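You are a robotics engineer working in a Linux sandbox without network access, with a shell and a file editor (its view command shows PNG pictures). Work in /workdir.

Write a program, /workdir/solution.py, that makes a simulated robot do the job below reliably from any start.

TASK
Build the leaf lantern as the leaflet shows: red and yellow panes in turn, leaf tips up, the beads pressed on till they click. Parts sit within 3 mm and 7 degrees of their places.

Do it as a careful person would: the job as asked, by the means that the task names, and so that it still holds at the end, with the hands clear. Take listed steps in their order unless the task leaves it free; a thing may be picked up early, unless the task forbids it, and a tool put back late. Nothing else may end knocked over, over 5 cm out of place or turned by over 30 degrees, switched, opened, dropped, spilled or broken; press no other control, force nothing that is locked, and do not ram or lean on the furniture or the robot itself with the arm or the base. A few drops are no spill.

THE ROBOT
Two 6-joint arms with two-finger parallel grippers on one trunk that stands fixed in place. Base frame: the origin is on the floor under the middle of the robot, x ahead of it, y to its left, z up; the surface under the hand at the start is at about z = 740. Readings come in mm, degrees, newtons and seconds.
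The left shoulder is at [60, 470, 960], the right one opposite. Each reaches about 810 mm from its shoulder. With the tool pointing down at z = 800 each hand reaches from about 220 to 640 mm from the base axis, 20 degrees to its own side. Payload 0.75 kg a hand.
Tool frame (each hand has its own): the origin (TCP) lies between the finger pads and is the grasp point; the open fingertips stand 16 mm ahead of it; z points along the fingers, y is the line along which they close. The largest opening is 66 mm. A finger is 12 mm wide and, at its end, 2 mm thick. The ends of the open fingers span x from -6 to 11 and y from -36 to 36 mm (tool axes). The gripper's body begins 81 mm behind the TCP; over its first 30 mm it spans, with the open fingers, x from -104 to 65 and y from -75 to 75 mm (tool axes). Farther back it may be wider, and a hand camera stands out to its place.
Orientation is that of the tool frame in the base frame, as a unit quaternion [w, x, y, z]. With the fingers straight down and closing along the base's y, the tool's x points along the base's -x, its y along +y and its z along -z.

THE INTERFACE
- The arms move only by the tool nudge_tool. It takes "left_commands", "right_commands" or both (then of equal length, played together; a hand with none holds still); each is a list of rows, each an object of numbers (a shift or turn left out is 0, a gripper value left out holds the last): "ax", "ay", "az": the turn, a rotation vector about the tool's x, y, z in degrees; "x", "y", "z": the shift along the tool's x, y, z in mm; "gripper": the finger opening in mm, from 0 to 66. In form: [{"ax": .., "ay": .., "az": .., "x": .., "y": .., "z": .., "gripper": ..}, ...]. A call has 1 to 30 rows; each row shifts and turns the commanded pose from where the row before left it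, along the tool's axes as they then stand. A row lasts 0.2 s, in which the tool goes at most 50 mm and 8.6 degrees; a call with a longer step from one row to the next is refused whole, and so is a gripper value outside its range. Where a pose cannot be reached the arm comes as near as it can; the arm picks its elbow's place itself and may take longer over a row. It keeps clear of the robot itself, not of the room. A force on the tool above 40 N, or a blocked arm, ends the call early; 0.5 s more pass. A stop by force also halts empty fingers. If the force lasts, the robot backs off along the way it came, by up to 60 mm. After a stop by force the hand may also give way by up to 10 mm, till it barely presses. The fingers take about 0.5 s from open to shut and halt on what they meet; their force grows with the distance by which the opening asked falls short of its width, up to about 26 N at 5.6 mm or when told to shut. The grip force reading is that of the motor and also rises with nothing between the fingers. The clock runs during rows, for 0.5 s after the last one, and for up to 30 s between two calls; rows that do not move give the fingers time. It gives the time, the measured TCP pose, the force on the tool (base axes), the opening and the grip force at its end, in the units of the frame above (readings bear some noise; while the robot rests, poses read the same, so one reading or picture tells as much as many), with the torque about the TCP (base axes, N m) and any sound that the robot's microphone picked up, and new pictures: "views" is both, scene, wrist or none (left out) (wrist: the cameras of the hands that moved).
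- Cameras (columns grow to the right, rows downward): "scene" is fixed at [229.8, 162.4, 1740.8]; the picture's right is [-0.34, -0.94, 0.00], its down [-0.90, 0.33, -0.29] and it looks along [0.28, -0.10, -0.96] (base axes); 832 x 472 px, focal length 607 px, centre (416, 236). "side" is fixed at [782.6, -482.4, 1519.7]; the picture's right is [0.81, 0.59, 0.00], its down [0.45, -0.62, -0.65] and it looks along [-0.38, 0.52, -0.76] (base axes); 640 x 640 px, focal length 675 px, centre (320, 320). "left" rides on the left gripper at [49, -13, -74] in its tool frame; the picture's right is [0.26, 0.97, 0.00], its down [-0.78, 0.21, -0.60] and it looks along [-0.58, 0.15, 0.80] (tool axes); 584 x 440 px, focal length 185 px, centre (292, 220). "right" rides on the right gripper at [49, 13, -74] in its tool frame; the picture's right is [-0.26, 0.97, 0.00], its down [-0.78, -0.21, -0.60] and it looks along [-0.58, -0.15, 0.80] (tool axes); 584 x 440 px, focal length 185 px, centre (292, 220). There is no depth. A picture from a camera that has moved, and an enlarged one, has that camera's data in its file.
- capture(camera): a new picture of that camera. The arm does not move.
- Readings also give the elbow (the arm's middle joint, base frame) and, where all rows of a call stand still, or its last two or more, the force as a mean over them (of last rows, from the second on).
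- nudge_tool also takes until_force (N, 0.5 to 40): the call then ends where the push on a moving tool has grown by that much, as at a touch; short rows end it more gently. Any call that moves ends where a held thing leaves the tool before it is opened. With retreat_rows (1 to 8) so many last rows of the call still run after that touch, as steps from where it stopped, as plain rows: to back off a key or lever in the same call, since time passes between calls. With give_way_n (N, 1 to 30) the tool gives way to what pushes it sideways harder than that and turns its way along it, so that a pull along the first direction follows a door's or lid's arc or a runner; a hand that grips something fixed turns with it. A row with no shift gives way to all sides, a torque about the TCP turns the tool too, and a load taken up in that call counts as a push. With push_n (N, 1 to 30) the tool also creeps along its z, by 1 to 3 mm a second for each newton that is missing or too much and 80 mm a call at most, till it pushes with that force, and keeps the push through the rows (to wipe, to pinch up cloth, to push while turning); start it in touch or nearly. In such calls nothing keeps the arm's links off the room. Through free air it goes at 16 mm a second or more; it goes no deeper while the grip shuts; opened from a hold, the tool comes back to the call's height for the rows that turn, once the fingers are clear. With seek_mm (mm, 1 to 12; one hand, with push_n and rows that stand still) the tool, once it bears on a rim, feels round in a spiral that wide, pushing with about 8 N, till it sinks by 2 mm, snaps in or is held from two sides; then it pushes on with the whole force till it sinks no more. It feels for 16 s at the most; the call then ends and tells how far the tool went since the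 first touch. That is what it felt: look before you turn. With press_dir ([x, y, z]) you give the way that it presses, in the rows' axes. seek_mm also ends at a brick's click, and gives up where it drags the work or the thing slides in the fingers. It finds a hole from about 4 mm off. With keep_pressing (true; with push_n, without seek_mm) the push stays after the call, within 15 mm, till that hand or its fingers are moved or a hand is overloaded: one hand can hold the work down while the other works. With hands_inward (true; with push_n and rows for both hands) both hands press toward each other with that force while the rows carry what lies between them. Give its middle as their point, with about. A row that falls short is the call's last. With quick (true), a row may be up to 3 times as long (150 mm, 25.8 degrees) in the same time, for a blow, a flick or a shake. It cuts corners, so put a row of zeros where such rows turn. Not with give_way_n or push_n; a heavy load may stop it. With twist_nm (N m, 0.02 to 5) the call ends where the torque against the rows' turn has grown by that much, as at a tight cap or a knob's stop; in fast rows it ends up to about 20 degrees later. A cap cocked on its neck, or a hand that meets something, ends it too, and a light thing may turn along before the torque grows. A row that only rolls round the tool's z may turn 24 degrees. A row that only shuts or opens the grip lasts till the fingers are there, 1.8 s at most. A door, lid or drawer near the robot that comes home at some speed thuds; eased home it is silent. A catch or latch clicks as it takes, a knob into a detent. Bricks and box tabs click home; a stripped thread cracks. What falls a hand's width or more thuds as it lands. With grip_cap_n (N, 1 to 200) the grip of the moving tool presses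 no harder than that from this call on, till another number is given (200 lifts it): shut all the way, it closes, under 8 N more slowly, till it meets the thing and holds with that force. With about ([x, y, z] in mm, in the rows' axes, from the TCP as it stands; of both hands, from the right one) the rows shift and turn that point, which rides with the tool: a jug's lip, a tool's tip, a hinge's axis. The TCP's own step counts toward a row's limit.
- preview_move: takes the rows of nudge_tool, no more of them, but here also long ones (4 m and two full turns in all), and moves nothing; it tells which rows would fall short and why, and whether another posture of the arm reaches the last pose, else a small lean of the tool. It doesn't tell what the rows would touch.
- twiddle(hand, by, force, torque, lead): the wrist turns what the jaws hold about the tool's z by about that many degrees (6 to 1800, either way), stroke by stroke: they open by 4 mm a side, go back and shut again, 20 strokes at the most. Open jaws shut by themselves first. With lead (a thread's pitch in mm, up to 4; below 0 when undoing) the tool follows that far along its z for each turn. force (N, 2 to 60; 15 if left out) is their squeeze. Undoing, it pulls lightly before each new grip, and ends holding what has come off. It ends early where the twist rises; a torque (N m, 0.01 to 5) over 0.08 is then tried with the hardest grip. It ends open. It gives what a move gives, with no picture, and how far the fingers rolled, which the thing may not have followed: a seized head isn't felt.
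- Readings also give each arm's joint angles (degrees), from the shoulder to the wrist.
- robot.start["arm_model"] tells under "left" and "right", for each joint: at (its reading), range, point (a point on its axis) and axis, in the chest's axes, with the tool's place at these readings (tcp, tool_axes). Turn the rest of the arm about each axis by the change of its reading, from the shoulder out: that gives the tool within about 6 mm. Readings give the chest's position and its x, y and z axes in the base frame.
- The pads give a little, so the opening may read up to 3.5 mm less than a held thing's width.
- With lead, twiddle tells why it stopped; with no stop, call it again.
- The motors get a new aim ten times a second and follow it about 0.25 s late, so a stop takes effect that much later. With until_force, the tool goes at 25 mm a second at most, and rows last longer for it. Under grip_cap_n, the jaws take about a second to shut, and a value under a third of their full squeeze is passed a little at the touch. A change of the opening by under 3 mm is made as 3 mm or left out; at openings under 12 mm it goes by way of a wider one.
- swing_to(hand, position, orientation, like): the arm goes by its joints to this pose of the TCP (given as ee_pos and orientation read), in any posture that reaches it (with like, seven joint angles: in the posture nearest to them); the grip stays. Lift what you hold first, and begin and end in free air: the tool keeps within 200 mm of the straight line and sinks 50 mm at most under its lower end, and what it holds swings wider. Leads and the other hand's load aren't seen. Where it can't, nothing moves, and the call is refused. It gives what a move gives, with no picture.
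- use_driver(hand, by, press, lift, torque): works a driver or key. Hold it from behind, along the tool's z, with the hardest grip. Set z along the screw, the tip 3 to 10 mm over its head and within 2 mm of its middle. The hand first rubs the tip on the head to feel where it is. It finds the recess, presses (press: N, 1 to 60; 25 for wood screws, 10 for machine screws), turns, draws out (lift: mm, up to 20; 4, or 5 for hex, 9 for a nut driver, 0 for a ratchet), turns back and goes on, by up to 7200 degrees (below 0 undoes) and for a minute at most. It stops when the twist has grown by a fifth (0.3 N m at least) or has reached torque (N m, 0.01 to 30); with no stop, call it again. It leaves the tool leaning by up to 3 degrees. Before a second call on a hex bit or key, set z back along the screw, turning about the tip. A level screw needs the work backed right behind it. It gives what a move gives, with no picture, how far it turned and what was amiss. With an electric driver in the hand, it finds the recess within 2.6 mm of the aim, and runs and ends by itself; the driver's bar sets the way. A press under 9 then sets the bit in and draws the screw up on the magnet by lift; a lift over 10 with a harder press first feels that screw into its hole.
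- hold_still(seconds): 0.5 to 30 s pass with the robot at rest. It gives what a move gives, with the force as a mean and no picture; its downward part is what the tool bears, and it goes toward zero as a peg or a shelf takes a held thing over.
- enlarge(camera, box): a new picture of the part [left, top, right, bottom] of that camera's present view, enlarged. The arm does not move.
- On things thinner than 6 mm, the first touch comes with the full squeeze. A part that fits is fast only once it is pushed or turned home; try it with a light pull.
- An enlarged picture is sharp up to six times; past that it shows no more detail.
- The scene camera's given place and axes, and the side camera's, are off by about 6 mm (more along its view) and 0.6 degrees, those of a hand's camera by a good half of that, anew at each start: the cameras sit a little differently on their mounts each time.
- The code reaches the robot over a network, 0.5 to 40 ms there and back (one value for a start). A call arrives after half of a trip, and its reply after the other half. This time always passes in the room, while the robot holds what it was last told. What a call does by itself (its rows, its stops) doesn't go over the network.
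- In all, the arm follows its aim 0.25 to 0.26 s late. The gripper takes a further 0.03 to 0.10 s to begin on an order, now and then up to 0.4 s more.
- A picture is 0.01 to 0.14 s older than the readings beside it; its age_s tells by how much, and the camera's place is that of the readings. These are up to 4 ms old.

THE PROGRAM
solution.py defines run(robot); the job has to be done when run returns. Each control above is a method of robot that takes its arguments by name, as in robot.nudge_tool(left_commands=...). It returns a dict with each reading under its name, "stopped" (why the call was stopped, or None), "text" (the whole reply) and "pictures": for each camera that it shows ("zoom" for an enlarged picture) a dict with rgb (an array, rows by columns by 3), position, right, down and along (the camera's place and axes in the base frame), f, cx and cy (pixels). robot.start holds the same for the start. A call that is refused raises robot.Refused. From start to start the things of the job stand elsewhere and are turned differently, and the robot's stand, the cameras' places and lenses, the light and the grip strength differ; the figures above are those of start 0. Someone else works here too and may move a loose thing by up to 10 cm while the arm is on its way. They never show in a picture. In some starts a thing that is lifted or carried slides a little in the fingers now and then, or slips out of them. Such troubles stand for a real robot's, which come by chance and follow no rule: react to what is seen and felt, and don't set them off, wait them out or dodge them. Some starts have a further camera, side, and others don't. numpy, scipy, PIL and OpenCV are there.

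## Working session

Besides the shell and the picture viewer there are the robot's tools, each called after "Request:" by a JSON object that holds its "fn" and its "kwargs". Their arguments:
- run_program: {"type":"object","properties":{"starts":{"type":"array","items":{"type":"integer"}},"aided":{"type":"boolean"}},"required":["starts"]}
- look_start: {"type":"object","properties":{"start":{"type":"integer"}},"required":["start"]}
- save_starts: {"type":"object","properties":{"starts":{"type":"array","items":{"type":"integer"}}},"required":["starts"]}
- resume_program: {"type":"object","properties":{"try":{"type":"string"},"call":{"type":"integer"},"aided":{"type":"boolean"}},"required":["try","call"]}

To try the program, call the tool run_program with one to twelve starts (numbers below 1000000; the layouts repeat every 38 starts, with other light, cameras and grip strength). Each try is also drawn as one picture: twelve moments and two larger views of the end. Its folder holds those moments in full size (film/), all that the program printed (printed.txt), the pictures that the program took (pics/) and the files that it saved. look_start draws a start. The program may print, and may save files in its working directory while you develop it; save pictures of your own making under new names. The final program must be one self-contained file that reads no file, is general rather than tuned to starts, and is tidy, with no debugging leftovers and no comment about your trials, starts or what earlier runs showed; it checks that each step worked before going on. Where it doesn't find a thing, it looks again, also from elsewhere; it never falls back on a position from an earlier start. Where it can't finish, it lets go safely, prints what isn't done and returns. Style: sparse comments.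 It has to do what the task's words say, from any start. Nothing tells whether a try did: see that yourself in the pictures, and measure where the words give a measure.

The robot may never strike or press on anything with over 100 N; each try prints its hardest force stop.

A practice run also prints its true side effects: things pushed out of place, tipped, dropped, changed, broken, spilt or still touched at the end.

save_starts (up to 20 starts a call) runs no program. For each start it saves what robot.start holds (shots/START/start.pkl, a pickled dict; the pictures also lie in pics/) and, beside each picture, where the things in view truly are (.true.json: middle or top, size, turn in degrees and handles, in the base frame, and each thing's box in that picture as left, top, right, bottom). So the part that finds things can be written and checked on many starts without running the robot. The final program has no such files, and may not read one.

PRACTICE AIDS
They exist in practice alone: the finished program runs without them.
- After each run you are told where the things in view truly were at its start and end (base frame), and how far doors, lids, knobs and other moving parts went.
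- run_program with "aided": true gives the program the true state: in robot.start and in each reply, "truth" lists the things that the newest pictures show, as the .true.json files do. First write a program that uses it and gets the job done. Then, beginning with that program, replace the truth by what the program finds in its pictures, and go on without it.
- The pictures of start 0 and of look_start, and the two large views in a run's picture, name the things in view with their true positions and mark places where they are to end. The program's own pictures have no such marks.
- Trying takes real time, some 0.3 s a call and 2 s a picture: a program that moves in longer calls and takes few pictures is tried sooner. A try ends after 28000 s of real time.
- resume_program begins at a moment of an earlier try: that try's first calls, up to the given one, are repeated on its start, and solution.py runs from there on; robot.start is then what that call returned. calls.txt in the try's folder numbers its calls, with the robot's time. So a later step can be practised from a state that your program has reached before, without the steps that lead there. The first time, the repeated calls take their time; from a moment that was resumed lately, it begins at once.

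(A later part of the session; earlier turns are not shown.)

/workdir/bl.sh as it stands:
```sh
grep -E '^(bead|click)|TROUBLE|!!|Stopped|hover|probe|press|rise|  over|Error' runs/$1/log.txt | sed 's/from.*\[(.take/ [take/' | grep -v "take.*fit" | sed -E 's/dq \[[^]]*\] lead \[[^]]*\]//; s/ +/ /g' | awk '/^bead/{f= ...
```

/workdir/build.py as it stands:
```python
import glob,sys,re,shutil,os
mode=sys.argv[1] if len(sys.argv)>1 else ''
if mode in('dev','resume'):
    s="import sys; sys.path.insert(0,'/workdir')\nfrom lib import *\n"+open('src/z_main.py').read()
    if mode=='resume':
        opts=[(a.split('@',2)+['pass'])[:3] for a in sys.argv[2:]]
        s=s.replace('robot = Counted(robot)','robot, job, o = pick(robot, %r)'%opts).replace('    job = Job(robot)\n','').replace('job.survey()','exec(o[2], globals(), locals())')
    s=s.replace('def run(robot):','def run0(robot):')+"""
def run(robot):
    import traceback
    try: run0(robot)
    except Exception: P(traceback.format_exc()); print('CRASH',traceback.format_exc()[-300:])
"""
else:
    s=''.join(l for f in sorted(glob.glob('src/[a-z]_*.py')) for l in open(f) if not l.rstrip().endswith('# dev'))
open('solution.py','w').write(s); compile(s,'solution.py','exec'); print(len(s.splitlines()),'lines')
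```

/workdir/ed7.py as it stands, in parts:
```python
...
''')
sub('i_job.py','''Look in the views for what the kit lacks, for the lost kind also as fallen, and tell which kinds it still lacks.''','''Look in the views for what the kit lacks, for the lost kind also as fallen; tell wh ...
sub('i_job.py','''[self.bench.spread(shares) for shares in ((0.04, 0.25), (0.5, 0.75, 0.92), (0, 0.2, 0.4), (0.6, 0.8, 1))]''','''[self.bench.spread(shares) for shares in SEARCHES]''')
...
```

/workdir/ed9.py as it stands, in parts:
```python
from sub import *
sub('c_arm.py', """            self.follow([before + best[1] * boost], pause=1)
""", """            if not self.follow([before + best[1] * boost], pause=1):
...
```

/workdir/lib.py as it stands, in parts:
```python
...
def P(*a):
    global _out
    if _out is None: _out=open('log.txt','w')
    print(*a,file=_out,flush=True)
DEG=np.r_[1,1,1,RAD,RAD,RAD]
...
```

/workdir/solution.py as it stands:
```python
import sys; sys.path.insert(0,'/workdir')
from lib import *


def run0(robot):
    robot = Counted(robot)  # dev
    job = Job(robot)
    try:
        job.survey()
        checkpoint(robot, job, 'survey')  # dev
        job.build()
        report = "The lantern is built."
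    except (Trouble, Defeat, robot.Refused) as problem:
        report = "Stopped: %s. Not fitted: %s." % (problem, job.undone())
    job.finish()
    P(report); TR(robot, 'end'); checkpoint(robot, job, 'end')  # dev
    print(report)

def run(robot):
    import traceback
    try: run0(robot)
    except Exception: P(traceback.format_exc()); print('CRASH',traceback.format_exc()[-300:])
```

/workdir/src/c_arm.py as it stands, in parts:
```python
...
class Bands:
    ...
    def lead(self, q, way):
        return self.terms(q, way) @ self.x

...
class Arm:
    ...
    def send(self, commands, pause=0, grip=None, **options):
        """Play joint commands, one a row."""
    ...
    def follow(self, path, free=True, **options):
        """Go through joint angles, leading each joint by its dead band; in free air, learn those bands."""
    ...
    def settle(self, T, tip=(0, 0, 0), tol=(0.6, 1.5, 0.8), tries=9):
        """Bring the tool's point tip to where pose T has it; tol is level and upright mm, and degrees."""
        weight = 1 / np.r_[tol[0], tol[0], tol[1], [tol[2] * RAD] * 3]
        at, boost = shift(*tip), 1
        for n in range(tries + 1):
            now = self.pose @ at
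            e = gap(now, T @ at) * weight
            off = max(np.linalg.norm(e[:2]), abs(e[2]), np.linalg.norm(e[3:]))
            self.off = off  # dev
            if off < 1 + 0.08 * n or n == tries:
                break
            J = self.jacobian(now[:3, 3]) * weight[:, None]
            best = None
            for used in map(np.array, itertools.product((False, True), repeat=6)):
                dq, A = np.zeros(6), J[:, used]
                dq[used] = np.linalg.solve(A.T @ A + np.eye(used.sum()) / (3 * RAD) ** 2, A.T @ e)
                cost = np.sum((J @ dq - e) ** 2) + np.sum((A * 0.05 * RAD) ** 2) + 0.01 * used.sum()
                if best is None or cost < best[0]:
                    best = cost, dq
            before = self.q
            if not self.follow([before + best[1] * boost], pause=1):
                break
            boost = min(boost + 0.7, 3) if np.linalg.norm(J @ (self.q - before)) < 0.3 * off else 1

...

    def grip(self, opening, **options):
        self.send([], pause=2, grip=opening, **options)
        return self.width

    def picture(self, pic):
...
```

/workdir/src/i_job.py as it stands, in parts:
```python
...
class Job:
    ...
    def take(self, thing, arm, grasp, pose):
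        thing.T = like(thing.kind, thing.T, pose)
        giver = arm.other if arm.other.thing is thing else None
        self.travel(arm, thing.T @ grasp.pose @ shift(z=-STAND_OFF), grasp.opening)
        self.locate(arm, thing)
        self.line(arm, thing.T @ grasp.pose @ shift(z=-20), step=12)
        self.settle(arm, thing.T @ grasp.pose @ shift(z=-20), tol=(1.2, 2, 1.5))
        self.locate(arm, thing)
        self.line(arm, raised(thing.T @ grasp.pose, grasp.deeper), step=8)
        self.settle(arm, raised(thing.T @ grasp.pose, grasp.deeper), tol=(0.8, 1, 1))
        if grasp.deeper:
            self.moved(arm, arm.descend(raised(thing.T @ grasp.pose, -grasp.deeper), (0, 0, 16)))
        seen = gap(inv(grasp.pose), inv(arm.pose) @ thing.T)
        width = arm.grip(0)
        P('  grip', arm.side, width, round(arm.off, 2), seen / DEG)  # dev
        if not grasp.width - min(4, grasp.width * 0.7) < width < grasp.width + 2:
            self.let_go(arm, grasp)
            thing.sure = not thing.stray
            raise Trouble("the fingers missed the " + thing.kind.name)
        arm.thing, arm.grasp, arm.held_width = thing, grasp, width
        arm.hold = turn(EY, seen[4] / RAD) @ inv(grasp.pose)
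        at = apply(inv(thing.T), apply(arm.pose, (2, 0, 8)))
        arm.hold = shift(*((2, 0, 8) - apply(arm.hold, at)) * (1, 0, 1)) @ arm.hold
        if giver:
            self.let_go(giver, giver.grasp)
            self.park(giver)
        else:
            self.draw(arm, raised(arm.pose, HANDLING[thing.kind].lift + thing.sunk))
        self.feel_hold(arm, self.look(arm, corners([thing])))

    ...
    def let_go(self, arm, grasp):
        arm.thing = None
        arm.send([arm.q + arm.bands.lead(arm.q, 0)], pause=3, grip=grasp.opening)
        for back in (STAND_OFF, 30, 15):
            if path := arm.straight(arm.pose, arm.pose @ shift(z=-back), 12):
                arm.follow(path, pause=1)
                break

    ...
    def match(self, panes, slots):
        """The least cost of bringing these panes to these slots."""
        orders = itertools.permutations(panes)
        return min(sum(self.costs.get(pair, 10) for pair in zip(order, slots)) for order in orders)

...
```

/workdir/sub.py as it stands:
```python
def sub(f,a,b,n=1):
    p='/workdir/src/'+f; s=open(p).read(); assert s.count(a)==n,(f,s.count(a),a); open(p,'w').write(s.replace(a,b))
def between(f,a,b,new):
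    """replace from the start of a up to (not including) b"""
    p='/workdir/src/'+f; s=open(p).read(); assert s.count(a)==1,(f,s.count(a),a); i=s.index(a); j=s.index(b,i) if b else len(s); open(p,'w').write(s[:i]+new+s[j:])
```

Request:
{"fn": "run_program", "kwargs": {"starts": [63,67,200,201,202,203,204,205,210,211,214,215], "aided": true}}

```text
start 63: the program ran to its end; ended at 1428 s after 1123 calls; force stops 1, the hardest at 40 N; side effects: none; picture: runs/040_start63/film.png
truly, at the start (base frame, mm): lantern base middle [482.0, 90.0, 763.0], turned -90.0 degrees; electric tea light middle [572.0, 214.0, 768.0], turned 72.0 degrees; grooved post middle [492.0, 370.0, 809.0], turned -90.0 degrees; grooved post middle [492.0, 315.0, 809.0], turned -90.0 degrees; grooved post middle [492.0, 260.0, 809.0], turned -90.0 degrees; grooved post middle [572.0, 370.0, 809.0], turned -90.0 degrees; grooved post middle [572.0, 315.0, 809.0], turned -90.0 degrees; grooved post middle [572.0, 260.0, 809.0], turned -90.0 degrees; red leaf pane middle [463.0, -55.0, 793.0], turned -90.0 degrees; yellow leaf pane middle [568.0, -55.0, 793.0], turned -90.0 degrees; red leaf pane middle [463.0, -140.0, 793.0], turned -90.0 degrees; yellow leaf pane middle [568.0, -140.0, 793.0], turned -90.0 degrees; red leaf pane middle [463.0, -225.0, 793.0], turned -90.0 degrees; yellow leaf pane middle [568.0, -225.0, 793.0], turned -90.0 degrees; lantern roof middle [377.0, 310.0, 764.0], turned -90.0 degrees; wooden bead middle [283.0, -102.0, 748.0], turned -131.0 degrees
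truly, at the end (base frame, mm): lantern base middle [481.0, 91.0, 763.0], turned -90.0 degrees; electric tea light middle [481.0, 91.0, 791.0], turned 88.0 degrees; grooved post middle [481.0, 153.0, 824.0], turned -150.0 degrees; grooved post middle [428.0, 59.0, 824.0], turned -150.0 degrees; grooved post middle [428.0, 122.0, 824.0], turned -90.0 degrees; grooved post middle [535.0, 60.0, 824.0], turned -150.0 degrees; grooved post middle [535.0, 122.0, 824.0], turned -90.0 degrees; grooved post middle [482.0, 29.0, 824.0], turned -90.0 degrees; red leaf pane middle [508.0, 138.0, 822.0], turned 150.0 degrees; yellow leaf pane middle [455.0, 137.0, 822.0], turned -150.0 degrees; red leaf pane middle [427.0, 90.0, 822.0], turned -90.0 degrees; yellow leaf pane middle [454.0, 44.0, 822.0], turned -30.0 degrees; red leaf pane middle [509.0, 44.0, 822.0], turned -150.0 degrees; yellow leaf pane middle [535.0, 91.0, 822.0], turned -90.0 degrees; lantern roof middle [481.0, 91.0, 883.0], turned -90.0 degrees; wooden bead middle [481.0, 153.0, 882.0], turned 156.0 degrees
The lantern is built.

start 67: the program ran to its end; ended at 1261 s after 1039 calls; force stops 0; side effects: none; picture: runs/040_start67/film.png
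truly, at the start (base frame, mm): lantern base middle [482.0, 90.0, 763.0], turned -90.0 degrees; electric tea light middle [327.0, 121.0, 768.0], turned -156.0 degrees; grooved post middle [492.0, 370.0, 809.0], turned -90.0 degrees; grooved post middle [492.0, 315.0, 809.0], turned -90.0 degrees; grooved post middle [492.0, 260.0, 809.0], turned -90.0 degrees; grooved post middle [572.0, 370.0, 809.0], turned -90.0 degrees; grooved post middle [572.0, 315.0, 809.0], turned -90.0 degrees; grooved post middle [572.0, 260.0, 809.0], turned -90.0 degrees; red leaf pane middle [463.0, -55.0, 793.0], turned -90.0 degrees; yellow leaf pane middle [568.0, -55.0, 793.0], turned -90.0 degrees; red leaf pane middle [463.0, -140.0, 793.0], turned -90.0 degrees; yellow leaf pane middle [568.0, -140.0, 793.0], turned -90.0 degrees; red leaf pane middle [463.0, -225.0, 793.0], turned -90.0 degrees; yellow leaf pane middle [568.0, -225.0, 793.0], turned -90.0 degrees; lantern roof middle [377.0, 310.0, 764.0], turned -90.0 degrees; wooden bead middle [327.0, -98.0, 757.0], turned 86.0 degrees
truly, at the end (base frame, mm): lantern base middle [482.0, 90.0, 763.0], turned -90.0 degrees; electric tea light middle [482.0, 91.0, 791.0], turned -156.0 degrees; grooved post middle [482.0, 152.0, 824.0], turned -151.0 degrees; grooved post middle [429.0, 59.0, 824.0], turned -150.0 degrees; grooved post middle [429.0, 121.0, 824.0], turned -90.0 degrees; grooved post middle [536.0, 59.0, 824.0], turned -150.0 degrees; grooved post middle [537.0, 121.0, 824.0], turned -90.0 degrees; grooved post middle [482.0, 28.0, 824.0], turned -90.0 degrees; red leaf pane middle [536.0, 90.0, 822.0], turned -90.0 degrees; yellow leaf pane middle [429.0, 90.0, 822.0], turned -90.0 degrees; red leaf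 pane middle [456.0, 43.0, 822.0], turned -30.0 degrees; yellow leaf pane middle [510.0, 136.0, 822.0], turned -29.0 degrees; red leaf pane middle [456.0, 137.0, 822.0], turned -150.0 degrees; yellow leaf pane middle [510.0, 44.0, 822.0], turned -150.0 degrees; lantern roof middle [483.0, 90.0, 883.0], turned -90.0 degrees; wooden bead middle [536.0, 59.0, 882.0], turned 106.0 degrees
The lantern is built.

start 200: the program ran to its end; ended at 1217 s after 989 calls; force stops 0; side effects: none; picture: runs/040_start200/film.png
truly, at the start (base frame, mm): lantern base middle [482.0, 140.0, 763.0], turned -90.0 degrees; electric tea light middle [315.0, 89.0, 768.0], turned 75.0 degrees; grooved post middle [492.0, 420.0, 809.0], turned -90.0 degrees; grooved post middle [492.0, 365.0, 809.0], turned -90.0 degrees; grooved post middle [492.0, 310.0, 809.0], turned -90.0 degrees; grooved post middle [572.0, 420.0, 809.0], turned -90.0 degrees; grooved post middle [572.0, 365.0, 809.0], turned -90.0 degrees; grooved post middle [572.0, 310.0, 809.0], turned -90.0 degrees; red leaf pane middle [463.0, -5.0, 793.0], turned -90.0 degrees; yellow leaf pane middle [568.0, -5.0, 793.0], turned -90.0 degrees; red leaf pane middle [463.0, -90.0, 793.0], turned -90.0 degrees; yellow leaf pane middle [568.0, -90.0, 793.0], turned -90.0 degrees; red leaf pane middle [463.0, -175.0, 793.0], turned -90.0 degrees; yellow leaf pane middle [568.0, -175.0, 793.0], turned -90.0 degrees; lantern roof middle [391.0, 358.0, 764.0], turned -90.0 degrees; wooden bead middle [303.0, -21.0, 757.0], turned 45.0 degrees
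truly, at the end (base frame, mm): lantern base middle [482.0, 140.0, 763.0], turned -89.0 degrees; electric tea light middle [482.0, 140.0, 791.0], turned 91.0 degrees; grooved post middle [535.0, 172.0, 824.0], turned -90.0 degrees; grooved post middle [428.0, 171.0, 824.0], turned -89.0 degrees; grooved post middle [428.0, 109.0, 824.0], turned -149.0 degrees; grooved post middle [536.0, 110.0, 824.0], turned -149.0 degrees; grooved post middle [481.0, 202.0, 824.0], turned -149.0 degrees; grooved post middle [482.0, 79.0, 824.0], turned -89.0 degrees; red leaf pane middle [535.0, 141.0, 822.0], turned -89.0 degrees; yellow leaf pane middle [428.0, 139.0, 822.0], turned -89.0 degrees; red leaf pane middle [454.0, 187.0, 822.0], turned -150.0 degrees; yellow leaf pane middle [507.0, 188.0, 822.0], turned -29.0 degrees; red leaf pane middle [455.0, 93.0, 822.0], turned -29.0 degrees; yellow leaf pane middle [509.0, 94.0, 822.0], turned -150.0 degrees; lantern roof middle [481.0, 141.0, 883.0], turned -89.0 degrees; wooden bead middle [482.0, 79.0, 882.0], turned 66.0 degrees
The lantern is built.

start 201: the program ran to its end; ended at 1287 s after 1053 calls; force stops 0; side effects: none; picture: runs/040_start201/film.png
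truly, at the start (base frame, mm): lantern base middle [482.0, 90.0, 763.0], turned -90.0 degrees; electric tea light middle [313.0, 61.0, 768.0], turned -109.0 degrees; grooved post middle [492.0, 370.0, 809.0], turned -90.0 degrees; grooved post middle [492.0, 315.0, 809.0], turned -90.0 degrees; grooved post middle [492.0, 260.0, 809.0], turned -90.0 degrees; grooved post middle [572.0, 370.0, 809.0], turned -90.0 degrees; grooved post middle [572.0, 315.0, 809.0], turned -90.0 degrees; grooved post middle [572.0, 260.0, 809.0], turned -90.0 degrees; red leaf pane middle [463.0, -55.0, 793.0], turned -90.0 degrees; yellow leaf pane middle [568.0, -55.0, 793.0], turned -90.0 degrees; red leaf pane middle [463.0, -140.0, 793.0], turned -90.0 degrees; yellow leaf pane middle [568.0, -140.0, 793.0], turned -90.0 degrees; red leaf pane middle [463.0, -225.0, 793.0], turned -90.0 degrees; yellow leaf pane middle [568.0, -225.0, 793.0], turned -90.0 degrees; lantern roof middle [337.0, 263.0, 764.0], turned 177.0 degrees; wooden bead middle [259.0, -150.0, 748.0], turned -15.0 degrees
truly, at the end (base frame, mm): lantern base middle [483.0, 89.0, 763.0], turned -89.0 degrees; electric tea light middle [483.0, 88.0, 791.0], turned -93.0 degrees; grooved post middle [481.0, 151.0, 824.0], turned -148.0 degrees; grooved post middle [430.0, 56.0, 824.0], turned -149.0 degrees; grooved post middle [428.0, 118.0, 824.0], turned -89.0 degrees; grooved post middle [537.0, 59.0, 824.0], turned -149.0 degrees; grooved post middle [536.0, 121.0, 824.0], turned -88.0 degrees; grooved post middle [484.0, 27.0, 824.0], turned -88.0 degrees; red leaf pane middle [537.0, 91.0, 822.0], turned -89.0 degrees; yellow leaf pane middle [429.0, 87.0, 822.0], turned -88.0 degrees; red leaf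 pane middle [457.0, 42.0, 822.0], turned -28.0 degrees; yellow leaf pane middle [508.0, 136.0, 822.0], turned -28.0 degrees; red leaf pane middle [455.0, 135.0, 822.0], turned -148.0 degrees; yellow leaf pane middle [511.0, 43.0, 822.0], turned -149.0 degrees; lantern roof middle [483.0, 89.0, 884.0], turned 152.0 degrees; wooden bead middle [428.0, 118.0, 882.0], turned -87.0 degrees
The lantern is built.

start 202: the program ran to its end; ended at 1242 s after 985 calls; force stops 0; side effects: none; picture: runs/040_start202/film.png
truly, at the start (base frame, mm): lantern base middle [432.0, 40.0, 763.0], turned -90.0 degrees; electric tea light middle [290.0, 133.0, 768.0], turned 29.0 degrees; grooved post middle [442.0, 320.0, 809.0], turned -90.0 degrees; grooved post middle [442.0, 265.0, 809.0], turned -90.0 degrees; grooved post middle [442.0, 210.0, 809.0], turned -90.0 degrees; grooved post middle [522.0, 320.0, 809.0], turned -90.0 degrees; grooved post middle [522.0, 265.0, 809.0], turned -90.0 degrees; grooved post middle [522.0, 210.0, 809.0], turned -90.0 degrees; red leaf pane middle [413.0, -105.0, 793.0], turned -90.0 degrees; yellow leaf pane middle [518.0, -105.0, 793.0], turned -90.0 degrees; red leaf pane middle [413.0, -190.0, 793.0], turned -90.0 degrees; yellow leaf pane middle [518.0, -190.0, 793.0], turned -90.0 degrees; red leaf pane middle [413.0, -275.0, 793.0], turned -90.0 degrees; yellow leaf pane middle [518.0, -275.0, 793.0], turned -90.0 degrees; lantern roof middle [292.0, 280.0, 764.0], turned 47.0 degrees; wooden bead middle [548.0, -230.0, 757.0], turned -147.0 degrees
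truly, at the end (base frame, mm): lantern base middle [432.0, 40.0, 763.0], turned -90.0 degrees; electric tea light middle [432.0, 41.0, 791.0], turned 45.0 degrees; grooved post middle [378.0, 9.0, 824.0], turned -149.0 degrees; grooved post middle [378.0, 71.0, 824.0], turned -91.0 degrees; grooved post middle [432.0, -22.0, 824.0], turned -90.0 degrees; grooved post middle [486.0, 9.0, 824.0], turned -150.0 degrees; grooved post middle [432.0, 102.0, 824.0], turned -151.0 degrees; grooved post middle [486.0, 71.0, 824.0], turned -91.0 degrees; red leaf pane middle [378.0, 40.0, 822.0], turned -90.0 degrees; yellow leaf pane middle [405.0, 86.0, 822.0], turned -150.0 degrees; red leaf pane middle [458.0, -7.0, 822.0], turned -150.0 degrees; yellow leaf pane middle [405.0, -6.0, 822.0], turned -30.0 degrees; red leaf pane middle [459.0, 87.0, 822.0], turned 150.0 degrees; yellow leaf pane middle [486.0, 41.0, 822.0], turned -90.0 degrees; lantern roof middle [432.0, 40.0, 884.0], turned 150.0 degrees; wooden bead middle [432.0, -22.0, 882.0], turned -119.0 degrees
The lantern is built.

start 203: the program ran to its end; ended at 1169 s after 960 calls; force stops 0; side effects: none; picture: runs/040_start203/film.png
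truly, at the start (base frame, mm): lantern base middle [432.0, -10.0, 763.0], turned -90.0 degrees; electric tea light middle [302.0, -106.0, 768.0], turned -17.0 degrees; grooved post middle [442.0, 270.0, 809.0], turned -90.0 degrees; grooved post middle [442.0, 215.0, 809.0], turned -90.0 degrees; grooved post middle [442.0, 160.0, 809.0], turned -90.0 degrees; grooved post middle [522.0, 270.0, 809.0], turned -90.0 degrees; grooved post middle [522.0, 215.0, 809.0], turned -90.0 degrees; grooved post middle [522.0, 160.0, 809.0], turned -90.0 degrees; red leaf pane middle [413.0, -155.0, 793.0], turned -90.0 degrees; yellow leaf pane middle [518.0, -155.0, 793.0], turned -90.0 degrees; red leaf pane middle [413.0, -240.0, 793.0], turned -90.0 degrees; yellow leaf pane middle [518.0, -240.0, 793.0], turned -90.0 degrees; red leaf pane middle [413.0, -325.0, 793.0], turned -90.0 degrees; yellow leaf pane middle [518.0, -325.0, 793.0], turned -90.0 degrees; lantern roof middle [284.0, 185.0, 764.0], turned -121.0 degrees; wooden bead middle [548.0, -314.0, 757.0], turned -11.0 degrees
truly, at the end (base frame, mm): lantern base middle [432.0, -9.0, 763.0], turned -91.0 degrees; electric tea light middle [432.0, -10.0, 791.0], turned -153.0 degrees; grooved post middle [379.0, 22.0, 824.0], turned -91.0 degrees; grooved post middle [486.0, -41.0, 824.0], turned -151.0 degrees; grooved post middle [487.0, 20.0, 824.0], turned -91.0 degrees; grooved post middle [434.0, 53.0, 824.0], turned -152.0 degrees; grooved post middle [431.0, -72.0, 824.0], turned -92.0 degrees; grooved post middle [378.0, -39.0, 824.0], turned -151.0 degrees; red leaf pane middle [405.0, -55.0, 822.0], turned 149.0 degrees; yellow leaf pane middle [461.0, 37.0, 822.0], turned -31.0 degrees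; red leaf pane middle [407.0, 37.0, 822.0], turned 30.0 degrees; yellow leaf pane middle [459.0, -56.0, 822.0], turned -151.0 degrees; red leaf pane middle [486.0, -11.0, 822.0], turned 89.0 degrees; yellow leaf pane middle [379.0, -9.0, 822.0], turned -91.0 degrees; lantern roof middle [432.0, -9.0, 884.0], turned -31.0 degrees; wooden bead middle [486.0, -41.0, 882.0], turned 22.0 degrees
The lantern is built.

start 204: the program ran to its end; ended at 1303 s after 1053 calls; force stops 0; side effects: none; picture: runs/040_start204/film.png
truly, at the start (base frame, mm): lantern base middle [532.0, 40.0, 763.0], turned -90.0 degrees; electric tea light middle [386.0, -16.0, 768.0], turned 79.0 degrees; grooved post middle [542.0, 320.0, 809.0], turned -90.0 degrees; grooved post middle [542.0, 265.0, 809.0], turned -90.0 degrees; grooved post middle [542.0, 210.0, 809.0], turned -90.0 degrees; grooved post middle [622.0, 320.0, 809.0], turned -90.0 degrees; grooved post middle [622.0, 265.0, 809.0], turned -90.0 degrees; grooved post middle [622.0, 210.0, 809.0], turned -90.0 degrees; red leaf pane middle [513.0, -105.0, 793.0], turned -90.0 degrees; yellow leaf pane middle [618.0, -105.0, 793.0], turned -90.0 degrees; red leaf pane middle [513.0, -190.0, 793.0], turned -90.0 degrees; yellow leaf pane middle [618.0, -190.0, 793.0], turned -90.0 degrees; red leaf pane middle [513.0, -275.0, 793.0], turned -90.0 degrees; yellow leaf pane middle [618.0, -275.0, 793.0], turned -90.0 degrees; lantern roof middle [402.0, 268.0, 764.0], turned 35.0 degrees; wooden bead middle [375.0, -282.0, 757.0], turned -17.0 degrees
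truly, at the end (base frame, mm): lantern base middle [532.0, 40.0, 763.0], turned -90.0 degrees; electric tea light middle [532.0, 40.0, 791.0], turned 96.0 degrees; grooved post middle [586.0, 10.0, 824.0], turned -30.0 degrees; grooved post middle [478.0, 9.0, 824.0], turned -149.0 degrees; grooved post middle [531.0, 102.0, 824.0], turned -149.0 degrees; grooved post middle [585.0, 72.0, 824.0], turned -90.0 degrees; grooved post middle [532.0, -22.0, 824.0], turned -91.0 degrees; grooved post middle [478.0, 71.0, 824.0], turned -89.0 degrees; red leaf pane middle [558.0, 87.0, 822.0], turned -29.0 degrees; yellow leaf pane middle [505.0, -6.0, 822.0], turned -29.0 degrees; red leaf pane middle [478.0, 40.0, 822.0], turned -89.0 degrees; yellow leaf pane middle [505.0, 87.0, 822.0], turned -149.0 degrees; red leaf pane middle [560.0, -6.0, 822.0], turned -149.0 degrees; yellow leaf pane middle [586.0, 41.0, 822.0], turned -89.0 degrees; lantern roof middle [532.0, 40.0, 883.0], turned 151.0 degrees; wooden bead middle [586.0, 10.0, 882.0], turned 155.0 degrees
The lantern is built.

start 205: the program ran to its end; ended at 1230 s after 988 calls; force stops 0; side effects: none; picture: runs/040_start205/film.png
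truly, at the start (base frame, mm): lantern base middle [482.0, 190.0, 763.0], turned -90.0 degrees; electric tea light middle [334.0, 115.0, 768.0], turned 98.0 degrees; grooved post middle [492.0, 470.0, 809.0], turned -90.0 degrees; grooved post middle [492.0, 415.0, 809.0], turned -90.0 degrees; grooved post middle [492.0, 360.0, 809.0], turned -90.0 degrees; grooved post middle [572.0, 470.0, 809.0], turned -90.0 degrees; grooved post middle [572.0, 415.0, 809.0], turned -90.0 degrees; grooved post middle [572.0, 360.0, 809.0], turned -90.0 degrees; red leaf pane middle [463.0, 45.0, 793.0], turned -90.0 degrees; yellow leaf pane middle [568.0, 45.0, 793.0], turned -90.0 degrees; red leaf pane middle [463.0, -40.0, 793.0], turned -90.0 degrees; yellow leaf pane middle [568.0, -40.0, 793.0], turned -90.0 degrees; red leaf pane middle [463.0, -125.0, 793.0], turned -90.0 degrees; yellow leaf pane middle [568.0, -125.0, 793.0], turned -90.0 degrees; lantern roof middle [377.0, 410.0, 764.0], turned -90.0 degrees; wooden bead middle [430.0, -130.0, 757.0], turned 82.0 degrees
truly, at the end (base frame, mm): lantern base middle [482.0, 190.0, 763.0], turned -90.0 degrees; electric tea light middle [483.0, 189.0, 791.0], turned 112.0 degrees; grooved post middle [428.0, 221.0, 824.0], turned -90.0 degrees; grooved post middle [482.0, 252.0, 824.0], turned -150.0 degrees; grooved post middle [429.0, 159.0, 824.0], turned -150.0 degrees; grooved post middle [536.0, 159.0, 824.0], turned -150.0 degrees; grooved post middle [536.0, 221.0, 824.0], turned -90.0 degrees; grooved post middle [482.0, 128.0, 824.0], turned -88.0 degrees; red leaf pane middle [509.0, 237.0, 822.0], turned -29.0 degrees; yellow leaf pane middle [535.0, 190.0, 822.0], turned -90.0 degrees; red leaf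 pane middle [509.0, 144.0, 822.0], turned 30.0 degrees; yellow leaf pane middle [456.0, 143.0, 822.0], turned -30.0 degrees; red leaf pane middle [428.0, 189.0, 822.0], turned -89.0 degrees; yellow leaf pane middle [455.0, 236.0, 822.0], turned 30.0 degrees; lantern roof middle [482.0, 190.0, 883.0], turned -89.0 degrees; wooden bead middle [536.0, 221.0, 882.0], turned 20.0 degrees
The lantern is built.

start 210: the program ran to its end; ended at 1182 s after 954 calls; force stops 0; side effects: none; picture: runs/040_start210/film.png
truly, at the start (base frame, mm): lantern base middle [432.0, 90.0, 763.0], turned -90.0 degrees; electric tea light middle [279.0, 169.0, 768.0], turned 109.0 degrees; grooved post middle [442.0, 370.0, 809.0], turned -90.0 degrees; grooved post middle [442.0, 315.0, 809.0], turned -90.0 degrees; grooved post middle [442.0, 260.0, 809.0], turned -90.0 degrees; grooved post middle [522.0, 370.0, 809.0], turned -90.0 degrees; grooved post middle [522.0, 315.0, 809.0], turned -90.0 degrees; grooved post middle [522.0, 260.0, 809.0], turned -90.0 degrees; red leaf pane middle [413.0, -55.0, 793.0], turned -90.0 degrees; yellow leaf pane middle [518.0, -55.0, 793.0], turned -90.0 degrees; red leaf pane middle [413.0, -140.0, 793.0], turned -90.0 degrees; yellow leaf pane middle [518.0, -140.0, 793.0], turned -90.0 degrees; red leaf pane middle [413.0, -225.0, 793.0], turned -90.0 degrees; yellow leaf pane middle [518.0, -225.0, 793.0], turned -90.0 degrees; lantern roof middle [282.0, 322.0, 764.0], turned 157.0 degrees; wooden bead middle [491.0, -108.0, 757.0], turned -96.0 degrees
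truly, at the end (base frame, mm): lantern base middle [432.0, 90.0, 763.0], turned -90.0 degrees; electric tea light middle [432.0, 90.0, 791.0], turned 123.0 degrees; grooved post middle [432.0, 152.0, 824.0], turned -150.0 degrees; grooved post middle [378.0, 121.0, 824.0], turned -90.0 degrees; grooved post middle [486.0, 121.0, 824.0], turned -92.0 degrees; grooved post middle [485.0, 59.0, 824.0], turned -150.0 degrees; grooved post middle [378.0, 59.0, 824.0], turned -151.0 degrees; grooved post middle [431.0, 28.0, 824.0], turned -90.0 degrees; red leaf pane middle [459.0, 137.0, 822.0], turned -30.0 degrees; yellow leaf pane middle [405.0, 137.0, 822.0], turned -150.0 degrees; red leaf pane middle [379.0, 90.0, 822.0], turned -90.0 degrees; yellow leaf pane middle [405.0, 44.0, 822.0], turned -30.0 degrees; red leaf pane middle [459.0, 43.0, 822.0], turned -150.0 degrees; yellow leaf pane middle [486.0, 90.0, 822.0], turned -90.0 degrees; lantern roof middle [432.0, 90.0, 883.0], turned 150.0 degrees; wooden bead middle [485.0, 59.0, 882.0], turned -159.0 degrees
The lantern is built.

start 211: the program ran to its end; ended at 1121 s after 889 calls; force stops 0; side effects: none; picture: runs/040_start211/film.png
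truly, at the start (base frame, mm): lantern base middle [482.0, 40.0, 763.0], turned -90.0 degrees; electric tea light middle [328.0, 141.0, 768.0], turned -103.0 degrees; grooved post middle [492.0, 320.0, 809.0], turned -90.0 degrees; grooved post middle [492.0, 265.0, 809.0], turned -90.0 degrees; grooved post middle [492.0, 210.0, 809.0], turned -90.0 degrees; grooved post middle [572.0, 320.0, 809.0], turned -90.0 degrees; grooved post middle [572.0, 265.0, 809.0], turned -90.0 degrees; grooved post middle [572.0, 210.0, 809.0], turned -90.0 degrees; red leaf pane middle [463.0, -105.0, 793.0], turned -90.0 degrees; yellow leaf pane middle [568.0, -105.0, 793.0], turned -90.0 degrees; red leaf pane middle [463.0, -190.0, 793.0], turned -90.0 degrees; yellow leaf pane middle [568.0, -190.0, 793.0], turned -90.0 degrees; red leaf pane middle [463.0, -275.0, 793.0], turned -90.0 degrees; yellow leaf pane middle [568.0, -275.0, 793.0], turned -90.0 degrees; lantern roof middle [336.0, 276.0, 764.0], turned -97.0 degrees; wooden bead middle [295.0, -210.0, 757.0], turned 124.0 degrees
truly, at the end (base frame, mm): lantern base middle [482.0, 40.0, 763.0], turned -90.0 degrees; electric tea light middle [482.0, 39.0, 791.0], turned -162.0 degrees; grooved post middle [483.0, 101.0, 824.0], turned -151.0 degrees; grooved post middle [429.0, 71.0, 824.0], turned -91.0 degrees; grooved post middle [536.0, 8.0, 824.0], turned -150.0 degrees; grooved post middle [428.0, 9.0, 824.0], turned -151.0 degrees; grooved post middle [482.0, -22.0, 824.0], turned 150.0 degrees; grooved post middle [537.0, 70.0, 824.0], turned -90.0 degrees; red leaf pane middle [456.0, 86.0, 822.0], turned -150.0 degrees; yellow leaf pane middle [510.0, 85.0, 822.0], turned -30.0 degrees; red leaf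 pane middle [456.0, -7.0, 822.0], turned -30.0 degrees; yellow leaf pane middle [509.0, -7.0, 822.0], turned -150.0 degrees; red leaf pane middle [536.0, 39.0, 822.0], turned -90.0 degrees; yellow leaf pane middle [429.0, 39.0, 822.0], turned -90.0 degrees; lantern roof middle [483.0, 39.0, 883.0], turned 150.0 degrees; wooden bead middle [537.0, 70.0, 882.0], turned 116.0 degrees
The lantern is built.

start 214: the program ran to its end; ended at 1261 s after 998 calls; force stops 0; side effects: none; picture: runs/040_start214/film.png
truly, at the start (base frame, mm): lantern base middle [432.0, -10.0, 763.0], turned -90.0 degrees; electric tea light middle [272.0, -26.0, 768.0], turned -123.0 degrees; grooved post middle [442.0, 270.0, 809.0], turned -90.0 degrees; grooved post middle [442.0, 215.0, 809.0], turned -90.0 degrees; grooved post middle [442.0, 160.0, 809.0], turned -90.0 degrees; grooved post middle [522.0, 270.0, 809.0], turned -90.0 degrees; grooved post middle [522.0, 215.0, 809.0], turned -90.0 degrees; grooved post middle [522.0, 160.0, 809.0], turned -90.0 degrees; red leaf pane middle [413.0, -155.0, 793.0], turned -90.0 degrees; yellow leaf pane middle [518.0, -155.0, 793.0], turned -90.0 degrees; red leaf pane middle [413.0, -240.0, 793.0], turned -90.0 degrees; yellow leaf pane middle [518.0, -240.0, 793.0], turned -90.0 degrees; red leaf pane middle [413.0, -325.0, 793.0], turned -90.0 degrees; yellow leaf pane middle [518.0, -325.0, 793.0], turned -90.0 degrees; lantern roof middle [327.0, 210.0, 764.0], turned -90.0 degrees; wooden bead middle [351.0, -346.0, 757.0], turned -156.0 degrees
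truly, at the end (base frame, mm): lantern base middle [431.0, -9.0, 763.0], turned -90.0 degrees; electric tea light middle [431.0, -9.0, 791.0], turned -109.0 degrees; grooved post middle [378.0, 22.0, 824.0], turned -90.0 degrees; grooved post middle [485.0, -40.0, 824.0], turned -149.0 degrees; grooved post middle [485.0, 22.0, 824.0], turned -90.0 degrees; grooved post middle [431.0, 53.0, 824.0], turned -150.0 degrees; grooved post middle [377.0, -40.0, 824.0], turned -150.0 degrees; grooved post middle [431.0, -71.0, 824.0], turned 150.0 degrees; red leaf pane middle [404.0, -56.0, 822.0], turned 150.0 degrees; yellow leaf pane middle [458.0, 37.0, 822.0], turned -30.0 degrees; red leaf pane middle [404.0, 38.0, 822.0], turned 30.0 degrees; yellow leaf pane middle [458.0, -56.0, 822.0], turned -150.0 degrees; red leaf pane middle [485.0, -9.0, 822.0], turned 90.0 degrees; yellow leaf pane middle [377.0, -9.0, 822.0], turned -90.0 degrees; lantern roof middle [431.0, -9.0, 884.0], turned 150.0 degrees; wooden bead middle [431.0, -71.0, 882.0], turned -95.0 degrees
The lantern is built.

start 215: the program ran to its end; ended at 1394 s after 1104 calls; force stops 0; side effects: none; picture: runs/040_start215/film.png
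truly, at the start (base frame, mm): lantern base middle [482.0, 90.0, 763.0], turned -90.0 degrees; electric tea light middle [572.0, 214.0, 768.0], turned 72.0 degrees; grooved post middle [492.0, 370.0, 809.0], turned -90.0 degrees; grooved post middle [492.0, 315.0, 809.0], turned -90.0 degrees; grooved post middle [492.0, 260.0, 809.0], turned -90.0 degrees; grooved post middle [572.0, 370.0, 809.0], turned -90.0 degrees; grooved post middle [572.0, 315.0, 809.0], turned -90.0 degrees; grooved post middle [572.0, 260.0, 809.0], turned -90.0 degrees; red leaf pane middle [463.0, -55.0, 793.0], turned -90.0 degrees; yellow leaf pane middle [568.0, -55.0, 793.0], turned -90.0 degrees; red leaf pane middle [463.0, -140.0, 793.0], turned -90.0 degrees; yellow leaf pane middle [568.0, -140.0, 793.0], turned -90.0 degrees; red leaf pane middle [463.0, -225.0, 793.0], turned -90.0 degrees; yellow leaf pane middle [568.0, -225.0, 793.0], turned -90.0 degrees; lantern roof middle [377.0, 310.0, 764.0], turned -90.0 degrees; wooden bead middle [283.0, -102.0, 748.0], turned -131.0 degrees
truly, at the end (base frame, mm): lantern base middle [482.0, 90.0, 763.0], turned -90.0 degrees; electric tea light middle [482.0, 90.0, 791.0], turned 86.0 degrees; grooved post middle [481.0, 152.0, 824.0], turned -150.0 degrees; grooved post middle [428.0, 59.0, 824.0], turned -149.0 degrees; grooved post middle [428.0, 121.0, 824.0], turned -90.0 degrees; grooved post middle [535.0, 59.0, 824.0], turned -150.0 degrees; grooved post middle [536.0, 121.0, 824.0], turned -90.0 degrees; grooved post middle [482.0, 28.0, 824.0], turned -90.0 degrees; red leaf pane middle [508.0, 137.0, 822.0], turned 150.0 degrees; yellow leaf pane middle [455.0, 137.0, 822.0], turned -149.0 degrees; red leaf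 pane middle [427.0, 90.0, 822.0], turned -90.0 degrees; yellow leaf pane middle [454.0, 44.0, 822.0], turned -30.0 degrees; red leaf pane middle [509.0, 44.0, 822.0], turned -150.0 degrees; yellow leaf pane middle [535.0, 91.0, 822.0], turned -90.0 degrees; lantern roof middle [482.0, 90.0, 883.0], turned -90.0 degrees; wooden bead middle [481.0, 152.0, 882.0], turned 151.0 degrees
The lantern is built.
```

```bash
cd /workdir && cp clean_v2.py solution.py; for d in runs/040*; do echo == $d; grep -E 'TROUBLE|!!|Stopped|search|SHORT|SLID|miscount|^click' $d/log.txt | grep -vE '!! None heard: (a |[a-z ]*)?(snap|click)' | cut -c1-170; done
```

```text
== runs/040_start200
== runs/040_start201
== runs/040_start202
== runs/040_start203
== runs/040_start204
== runs/040_start205
== runs/040_start210
== runs/040_start211
== runs/040_start214
click right ((0, 0, 15.8), 0, 0, (2, 16))
click right ((0, 0, 15.8), 0, 0, (2, 16))
== runs/040_start215
== runs/040_start63
  !! stopped in row 1 (right hand): the force on the tool passed its limit at 40 N (the readings are from after the stop); the commanded pose is now the measured one stop
  TROUBLE the bead is not where it was
  search bead []
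== runs/040_start67
```

```bash
cd /workdir && grep -v '^    #' runs/040_start63/log.txt | grep -v '^   T ' | grep -B7 -A7 -E '!! stopped|TROUBLE' | sed -E 's/\(\(0, 0, [0-9.]+\), //g' | cut -c1-190; echo; sh bl.sh runs/040_start214 | cut -c1-170 | tail -50
```

```text
bead 1 from [ 268.73 -167.91   -9.  ] 7.2 [('take', 'r', 0, 0, (2.5, 12.5)), 0), ('rest', 'r', 0, 0, (2.5, 12.5)), 0), ('take', 'l', 0, 0, (2.5, 12.5)), 0), ('fit', 'l', 0, 0, (2.5, 12.5)), 
  examine [ 269.8  -167.96   -1.1 ] 90 0.72 0.2
bead 1 from [271.28 -91.66  -9.  ] 7.6 [('take', 'r', 0, 0, (2.5, 12.5)), 0), ('rest', 'r', 0, 0, (2.5, 12.5)), 0), ('take', 'l', 0, 0, (2.5, 12.5)), 0), ('fit', 'l', 0, 0, (2.5, 12.5)), 0)]
  examine [271.84 -91.68  -1.1 ] 0 0.63 0.52
bead 1 from [271.84 -91.68  -9.  ] 7.7 [('take', 'r', 0, 0, (2.5, 12.5)), 0), ('rest', 'r', 0, 0, (2.5, 12.5)), 0), ('take', 'l', 0, 0, (2.5, 12.5)), 0), ('fit', 'l', 0, 0, (2.5, 12.5)), 0)]
  locate bead [-0.25 -0.07 -0.01  0.18  0.67 -0.39] 0.64 212 True
  locate bead [-0.01  0.05 -0.02  0.13  0.48  1.03] 0.59 212 True
  !! stopped in row 1 (right hand): the force on the tool passed its limit at 40 N (the readings are from after the stop); the commanded pose is now the measured one stopped in row 1 (right 
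  grip right 15.7 3.97 [-1.49  0.67  4.   -0.   -0.46 -0.42]
  draw [ 1.08  0.14 -6.77  0.18 -0.17  0.1 ] 0
  draw [ 0.66 -0.14  0.42  0.02 -0.06  0.01] 0
  hold bead [-1.45  0.18 14.13 -0.29 -1.51 -0.32] 0.57 0.57 191 2
bead 1 from [271.96 -94.    -8.46] 6.0 [('rest', 'r', 0, 0, (2.5, 12.5)), 1), ('take', 'l', 0, 0, (2.5, 12.5)), 0), ('fit', 'l', 0, 0, (2.5, 12.5)), 0)]
  hold bead [ 0.08  0.07  0.05 -0.03  0.05 -0.02] 0.01 0.03 194 2
bead 1 from [321.43  10.45   0.  ] 0.9 [('take', 'l', 0, 0, (2.5, 12.5)), 0), ('fit', 'l', 0, 0, (2.5, 12.5)), 0)]
  examine [316.81   7.17   4.51] 107 0.13 0
  TROUBLE the bead is not where it was
checkpoint 952 trouble cpu 237 {'swi': (3, 0.54), 'nud': (577, 1.56), 'cap': (194, 0.66), 'enl': (178, 0.55)}
   cand bead 272.0 -93.0 0 [272.03 -93.65  -9.  ] 0 0.67 304
   ends [0.38 0.78 0.37 0.7 ]
   fallen [272. -94.  -3.] [273.12 -92.32   0.09] 127 0.38 0.78
   again [(0.75, array([272.03, -93.65,  -1.1 ])), (0.37, array([273.12, -92.32,   0.09]))]
  search bead []
bead 1 from [272.03 -93.65  -9.  ] 7.6 [('take', 'r', 0, 0, (2.5, 12.5)), 0), ('rest', 'r', 0, 0, (2.5, 12.5)), 0), ('take', 'l', 0, 0, (2.5, 12.5)), 0), ('fit', 'l', 0, 0, (2.5, 12.5)), 0)]
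grep: runs/runs/040_start214/log.txt: No such file or directory
```

```bash
cd /workdir && grep -n -iE 'stop' runs/040_start63/calls.txt | cut -c1-200 | head; sed -n 925,945p runs/040_start63/calls.txt | cut -c1-230; sh bl.sh 040_start214 | cut -c1-150 | grep -B22 -A12 '^click' | head -70
```

```text
925 1142.5 s nudge_tool
926 1143.4 s nudge_tool
927 1144.4 s nudge_tool
928 1145.3 s nudge_tool
929 1146.2 s nudge_tool
930 1147.1 s nudge_tool
931 1148.0 s nudge_tool
932 1148.9 s nudge_tool
933 1149.6 s swing_to
934 1150.5 s nudge_tool
935 1151.4 s nudge_tool
936 1151.4 s capture
937 1151.5 s enlarge
938 1154.1 s nudge_tool
939 1158.8 s nudge_tool
940 1159.8 s nudge_tool
941 1159.8 s capture
942 1159.8 s enlarge
943 1160.9 s nudge_tool
944 1162.2 s nudge_tool
945 1163.5 s nudge_tool
bead 5 from [ 555.98 -257.42 16.52] 3.2 [('fit', 'r', ((0, 0, 7.9), 0, 15, (2.5, 12.5)), 1)]
 hover [ 0.07 0.52 11.77 0.23 -0.03 0.07] 1.17
 probe [ 1.03 -0.26 2.03 0.05 -0.3 -0.06] [0.6 0.6 5.2]
 press 11 [-2.1 0.72] [-0.43 -0.66 0.63] [ 3.6 3.38 13.77] False 1 (n=4)
 !! None heard: snap
 press 14 [-1.76 1.25] [-0.85 -1.07 -0.18] [ 0.71 0.69 14.02] True 2 (n=1)
bead 1 from [ 468.5 -243.92 15.17] 1.9 [('fit', 'r', ((0, 0, 7.9), 0, 30, (2.5, 12.5)), 1)]
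 hover [ 0.22 -0.19 12.37 0.08 0.27 0.02] 0.64
 probe [ 1.01 -0.99 2.24 -0.09 -0.26 0.07] [-0.4 -1.4 3.2]
 press 8 [-1.65 0.3 ] [ 0.25 -0.31 1.32] [ 2.15 3.3 11.04] False 2 (n=3)
 !! None heard: snap
 press 11 [-1.85 0.55] [-0.59 -1.14 0.18] [-0.04 0.71 11.91] True 3 (n=1)
bead 2 from [ 273.42 -219.93 15.37] 1.4 [('fit', 'r', ((0, 0, 7.9), 0, 15, (2.5, 12.5)), 1)]
 hover [-0.27 -0.32 12.56 0.16 0.07 -0.1 ] 0.93
 probe [ 0.43 0.08 0.98 -0.1 -0.2 0.14] [0.9 1.1 4.3]
 press 17 [ 0.32 -0.21] [-0.58 -1.54 -2.04] [ 0.56 0.46 15.23] False 3 (n=6)
 !! None heard: snap
 press 20 [0.78 1.03] [-0.19 -1.11 -2.43] [ 0.38 0.5 17.46] True 4 (n=1)
bead 4 from [ 338.79 -335.72 16.15] 0.7 [('fit', 'r', ((0, 0, 7.9), 0, 0, (2.5, 12.5)), 1)]
 hover [ 0.22 0.1 12.26 0.46 0.07 0.07] 0.68
 probe [ 0.98 -0.06 1.22 0.2 -0.2 -0.35] [ 0. -0.2 2.4]
 press 20 [-0.16 3.26] [-0.67 -0.67 -4.51] [ 2.97 1.7 18.18] False 4 (n=7)
click right ((0, 0, 15.8), 0, 0, (2, 16))
 over [-0.06 -0.71 4.7 ]
 press 17 [-0.78 -0.42] [-0.32 -0.19 0.37] [-0.52 -0.63 14.21] False 4 (n=6)
 !! None heard: snap
 press 20 [-0.52 -0.26] [-0.18 -0.32 -0.8 ] [ 2.75 2.57 20.66] True 5 (n=1)
bead 3 from [ 275.08 -344.22 14.2 ] 1.0 [('fit', 'r', ((0, 0, 7.9), 0, 0, (2.5, 12.5)), 1)]
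 hover [-1.06 -0.21 12.65 0.02 0.36 -0.06] 2.4
 probe [ 0.65 -0.4 1.29 -0.16 0.03 -0.01] [0.1 1.4 3.7]
 press 29 [-0.4 4.31] [ 0.46 0.43 -2.71] [ 0.08 -1.34 30.68] False 5 (n=15)
click right ((0, 0, 15.8), 0, 0, (2, 16))
 over [ 0.35 -0.53 4.96]
 press 11 [-3.86 1.38] [-0.16 -0.36 0.44] [-0.03 -1.89 11.39] False 5 (n=4)
 !! None heard: snap
 press 14 [-3.73 1.67] [-0.42 -0.94 -0.36] [ 1.58 0.79 15.25] True 6 (n=1)
```

```bash
cd /workdir && python3 - <<'EOF'
import glob,re,collections,numpy as np
S=collections.defaultdict(list)
for f in glob.glob('runs/03[4-9]*/log.txt')+glob.glob('runs/040*/log.txt'):
    for i,l in enumerate(open(f)):
        m=re.match(r'  hold (.*?) \[.*\] ([\d.]+) ([\d.]+) (\d+) (\d)',l)
        if m: S[m.group(1)].append((float(m.group(2)),int(m.group(4)),f[5:17],i))
for k,v in S.items():
    v.sort(); print(k,len(v),v[:8])
EOF
```

```text
post 1012 [(0.02, 147, '034_start115', 61), (0.03, 127, '034_start119', 253), (0.04, 143, '034_start118', 144), (0.04, 145, '034_start120', 112), (0.04, 146, '034_start120', 130), (0.04, 148, '034_start120', 41), (0.04, 150, '034_start120', 36), (0.04, 151, '034_start120', 117)]
pane 872 [(0.01, 277, '034_start119', 298), (0.03, 246, '034_start122', 273), (0.03, 258, '034_start122', 268), (0.03, 278, '034_start119', 291), (0.03, 321, '034_start122', 98), (0.03, 385, '034_start122', 191), (0.03, 393, '034_start115', 196), (0.03, 394, '034_start122', 177)]
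tea light 137 [(0.2, 55, '036_start160', 65), (0.21, 59, '040_start204', 50), (0.22, 58, '040_start204', 43), (0.23, 58, '040_start204', 63), (0.23, 62, '040_start211', 37), (0.24, 60, '040_start204', 38), (0.26, 58, '040_start204', 56), (0.26, 63, '036_start166', 37)]
roof 122 [(0.62, 214, '036_start166', 793), (0.66, 89, '036_start166', 819), (0.66, 105, '036_start166', 812), (0.66, 204, '036_start166', 734), (0.68, 104, '036_start166', 799), (0.68, 205, '036_start166', 747), (0.68, 206, '036_start166', 741), (0.68, 206, '036_start166', 780)]
bead 920 [(0.01, 194, '040_start63/', 776), (0.34, 142, '040_start202', 850), (0.37, 85, '040_start201', 854), (0.37, 125, '040_start210', 806), (0.38, 87, '039_start199', 365), (0.38, 103, '039_start199', 358), (0.38, 108, '040_start210', 666), (0.39, 55, '039_start63/', 61)]
```

```bash
cd /workdir && python3 - <<'EOF'
import glob,re,collections,numpy as np
F=[]
for f in glob.glob('runs/036*/log.txt')+glob.glob('runs/040*/log.txt'):
    for i,l in enumerate(open(f)):
        m=re.match(r'  probe \[.*\] \[(.*)\]',l)
        if m: F.append(list(map(float,m.group(1).split())))
F=np.array(F); print(len(F)); print(np.percentile(F[:,2],[0,1,10,50,90,99,100])); print(np.percentile(np.linalg.norm(F,axis=1),[50,90,99,100]))
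O=[]
for f in glob.glob('runs/036*/log.txt')+glob.glob('runs/040*/log.txt'):
    for i,l in enumerate(open(f)):
        m=re.match(r'  grip \w+ ([\d.]+) ([\d.]+)',l)
        if m: O.append(float(m.group(2)))
print(len(O),np.percentile(O,[50,90,99,100]),sorted(O)[-8:])
EOF
```

```text
541
[-2.4  -0.96  0.4   1.8   6.   15.52 17.7 ]
[ 3.18276609 10.51237366 16.38530783 17.86085104]
530 [0.79   1.07   1.2584 3.97  ] [1.23, 1.23, 1.27, 1.32, 1.38, 1.4, 3.88, 3.97]
```

```bash
cd /workdir && grep -n 'grip(\|ease\|lead(arm.q' src/*.py | grep -v '# dev' | cut -c1-160; cat > ed10.py <<'EOF'
from sub import *
sub('c_arm.py', """            if not self.follow([before + best[1] * boost], pause=1):
                break
""", """            if not self.follow([before + best[1] * boost], pause=1) or self.force[2] > 18:
                self.ease(pause=1)
                break
""")
sub('c_arm.py', """    def grip(self, opening, **options):
        self.send([], pause=2, grip=opening, **options)
        return self.width
""", """    def ease(self, **options):
        \"\"\"Stop bearing on anything.\"\"\"
        self.send([self.q + self.bands.lead(self.q, 0)], **options)

    def shut(self):
        return self.send([], pause=2, grip=0)
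""")
sub('i_job.py', """        width = arm.grip(0)
        P('  grip', arm.side, width, round(arm.off, 2), seen / DEG)  # dev
        if not grasp.width - min(4, grasp.width * 0.7) < width < grasp.width + 2:
""", """        shut = arm.shut()
        P('  grip', arm.side, arm.width, round(arm.off, 2), seen / DEG)  # dev
        if not (shut and grasp.width - min(4, grasp.width * 0.7) < arm.width < grasp.width + 2):
""")
sub('i_job.py', "arm.thing, arm.grasp, arm.held_width = thing, grasp, width", "arm.thing, arm.grasp, arm.held_width = thing, grasp, arm.width")
sub('i_job.py', "arm.send([arm.q + arm.bands.lead(arm.q, 0)], pause=3, grip=grasp.opening)", "arm.ease(pause=3, grip=grasp.opening)")
sub('i_job.py', "            arm.grip(0)\n", "            arm.shut()\n")
EOF
python3 ed10.py && python3 build.py && python3 lint.py; grep -n 'grip(' solution.py
```

```text
src/c_arm.py:415:    def grip(self, opening, **options):
src/i_job.py:315:        width = arm.grip(0)
src/i_job.py:347:        arm.send([arm.q + arm.bands.lead(arm.q, 0)], pause=3, grip=grasp.opening)
src/i_job.py:480:            arm.grip(0)
2494 lines
unused top: []
unused attrs: []
unused in offer ['grasp']
undefined: []
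long lines []
dev words []
```

```bash
cd /workdir && ls pics | head -60; ls runs/040_start214 | head -20; ls runs/040_start214/film
```

```text
a.png
m.png
m0.png
m012345.png
m024.png
m1.png
m135.png
o.png
p.png
rect.png
calls.txt
ck_0040.pkl
ck_0081.pkl
ck_0129.pkl
ck_0175.pkl
ck_0215.pkl
ck_0260.pkl
ck_0295.pkl
ck_0330.pkl
ck_0385.pkl
ck_0427.pkl
ck_0467.pkl
ck_0510.pkl
ck_0555.pkl
ck_0596.pkl
ck_0641.pkl
ck_0702.pkl
ck_0745.pkl
ck_0796.pkl
ck_0844.pkl
00_0s.png
01_42s.png
02_105s.png
03_146s.png
04_201s.png
05_279s.png
06_402s.png
07_563s.png
08_783s.png
09_920s.png
10_1087s.png
11_1261s.png
```

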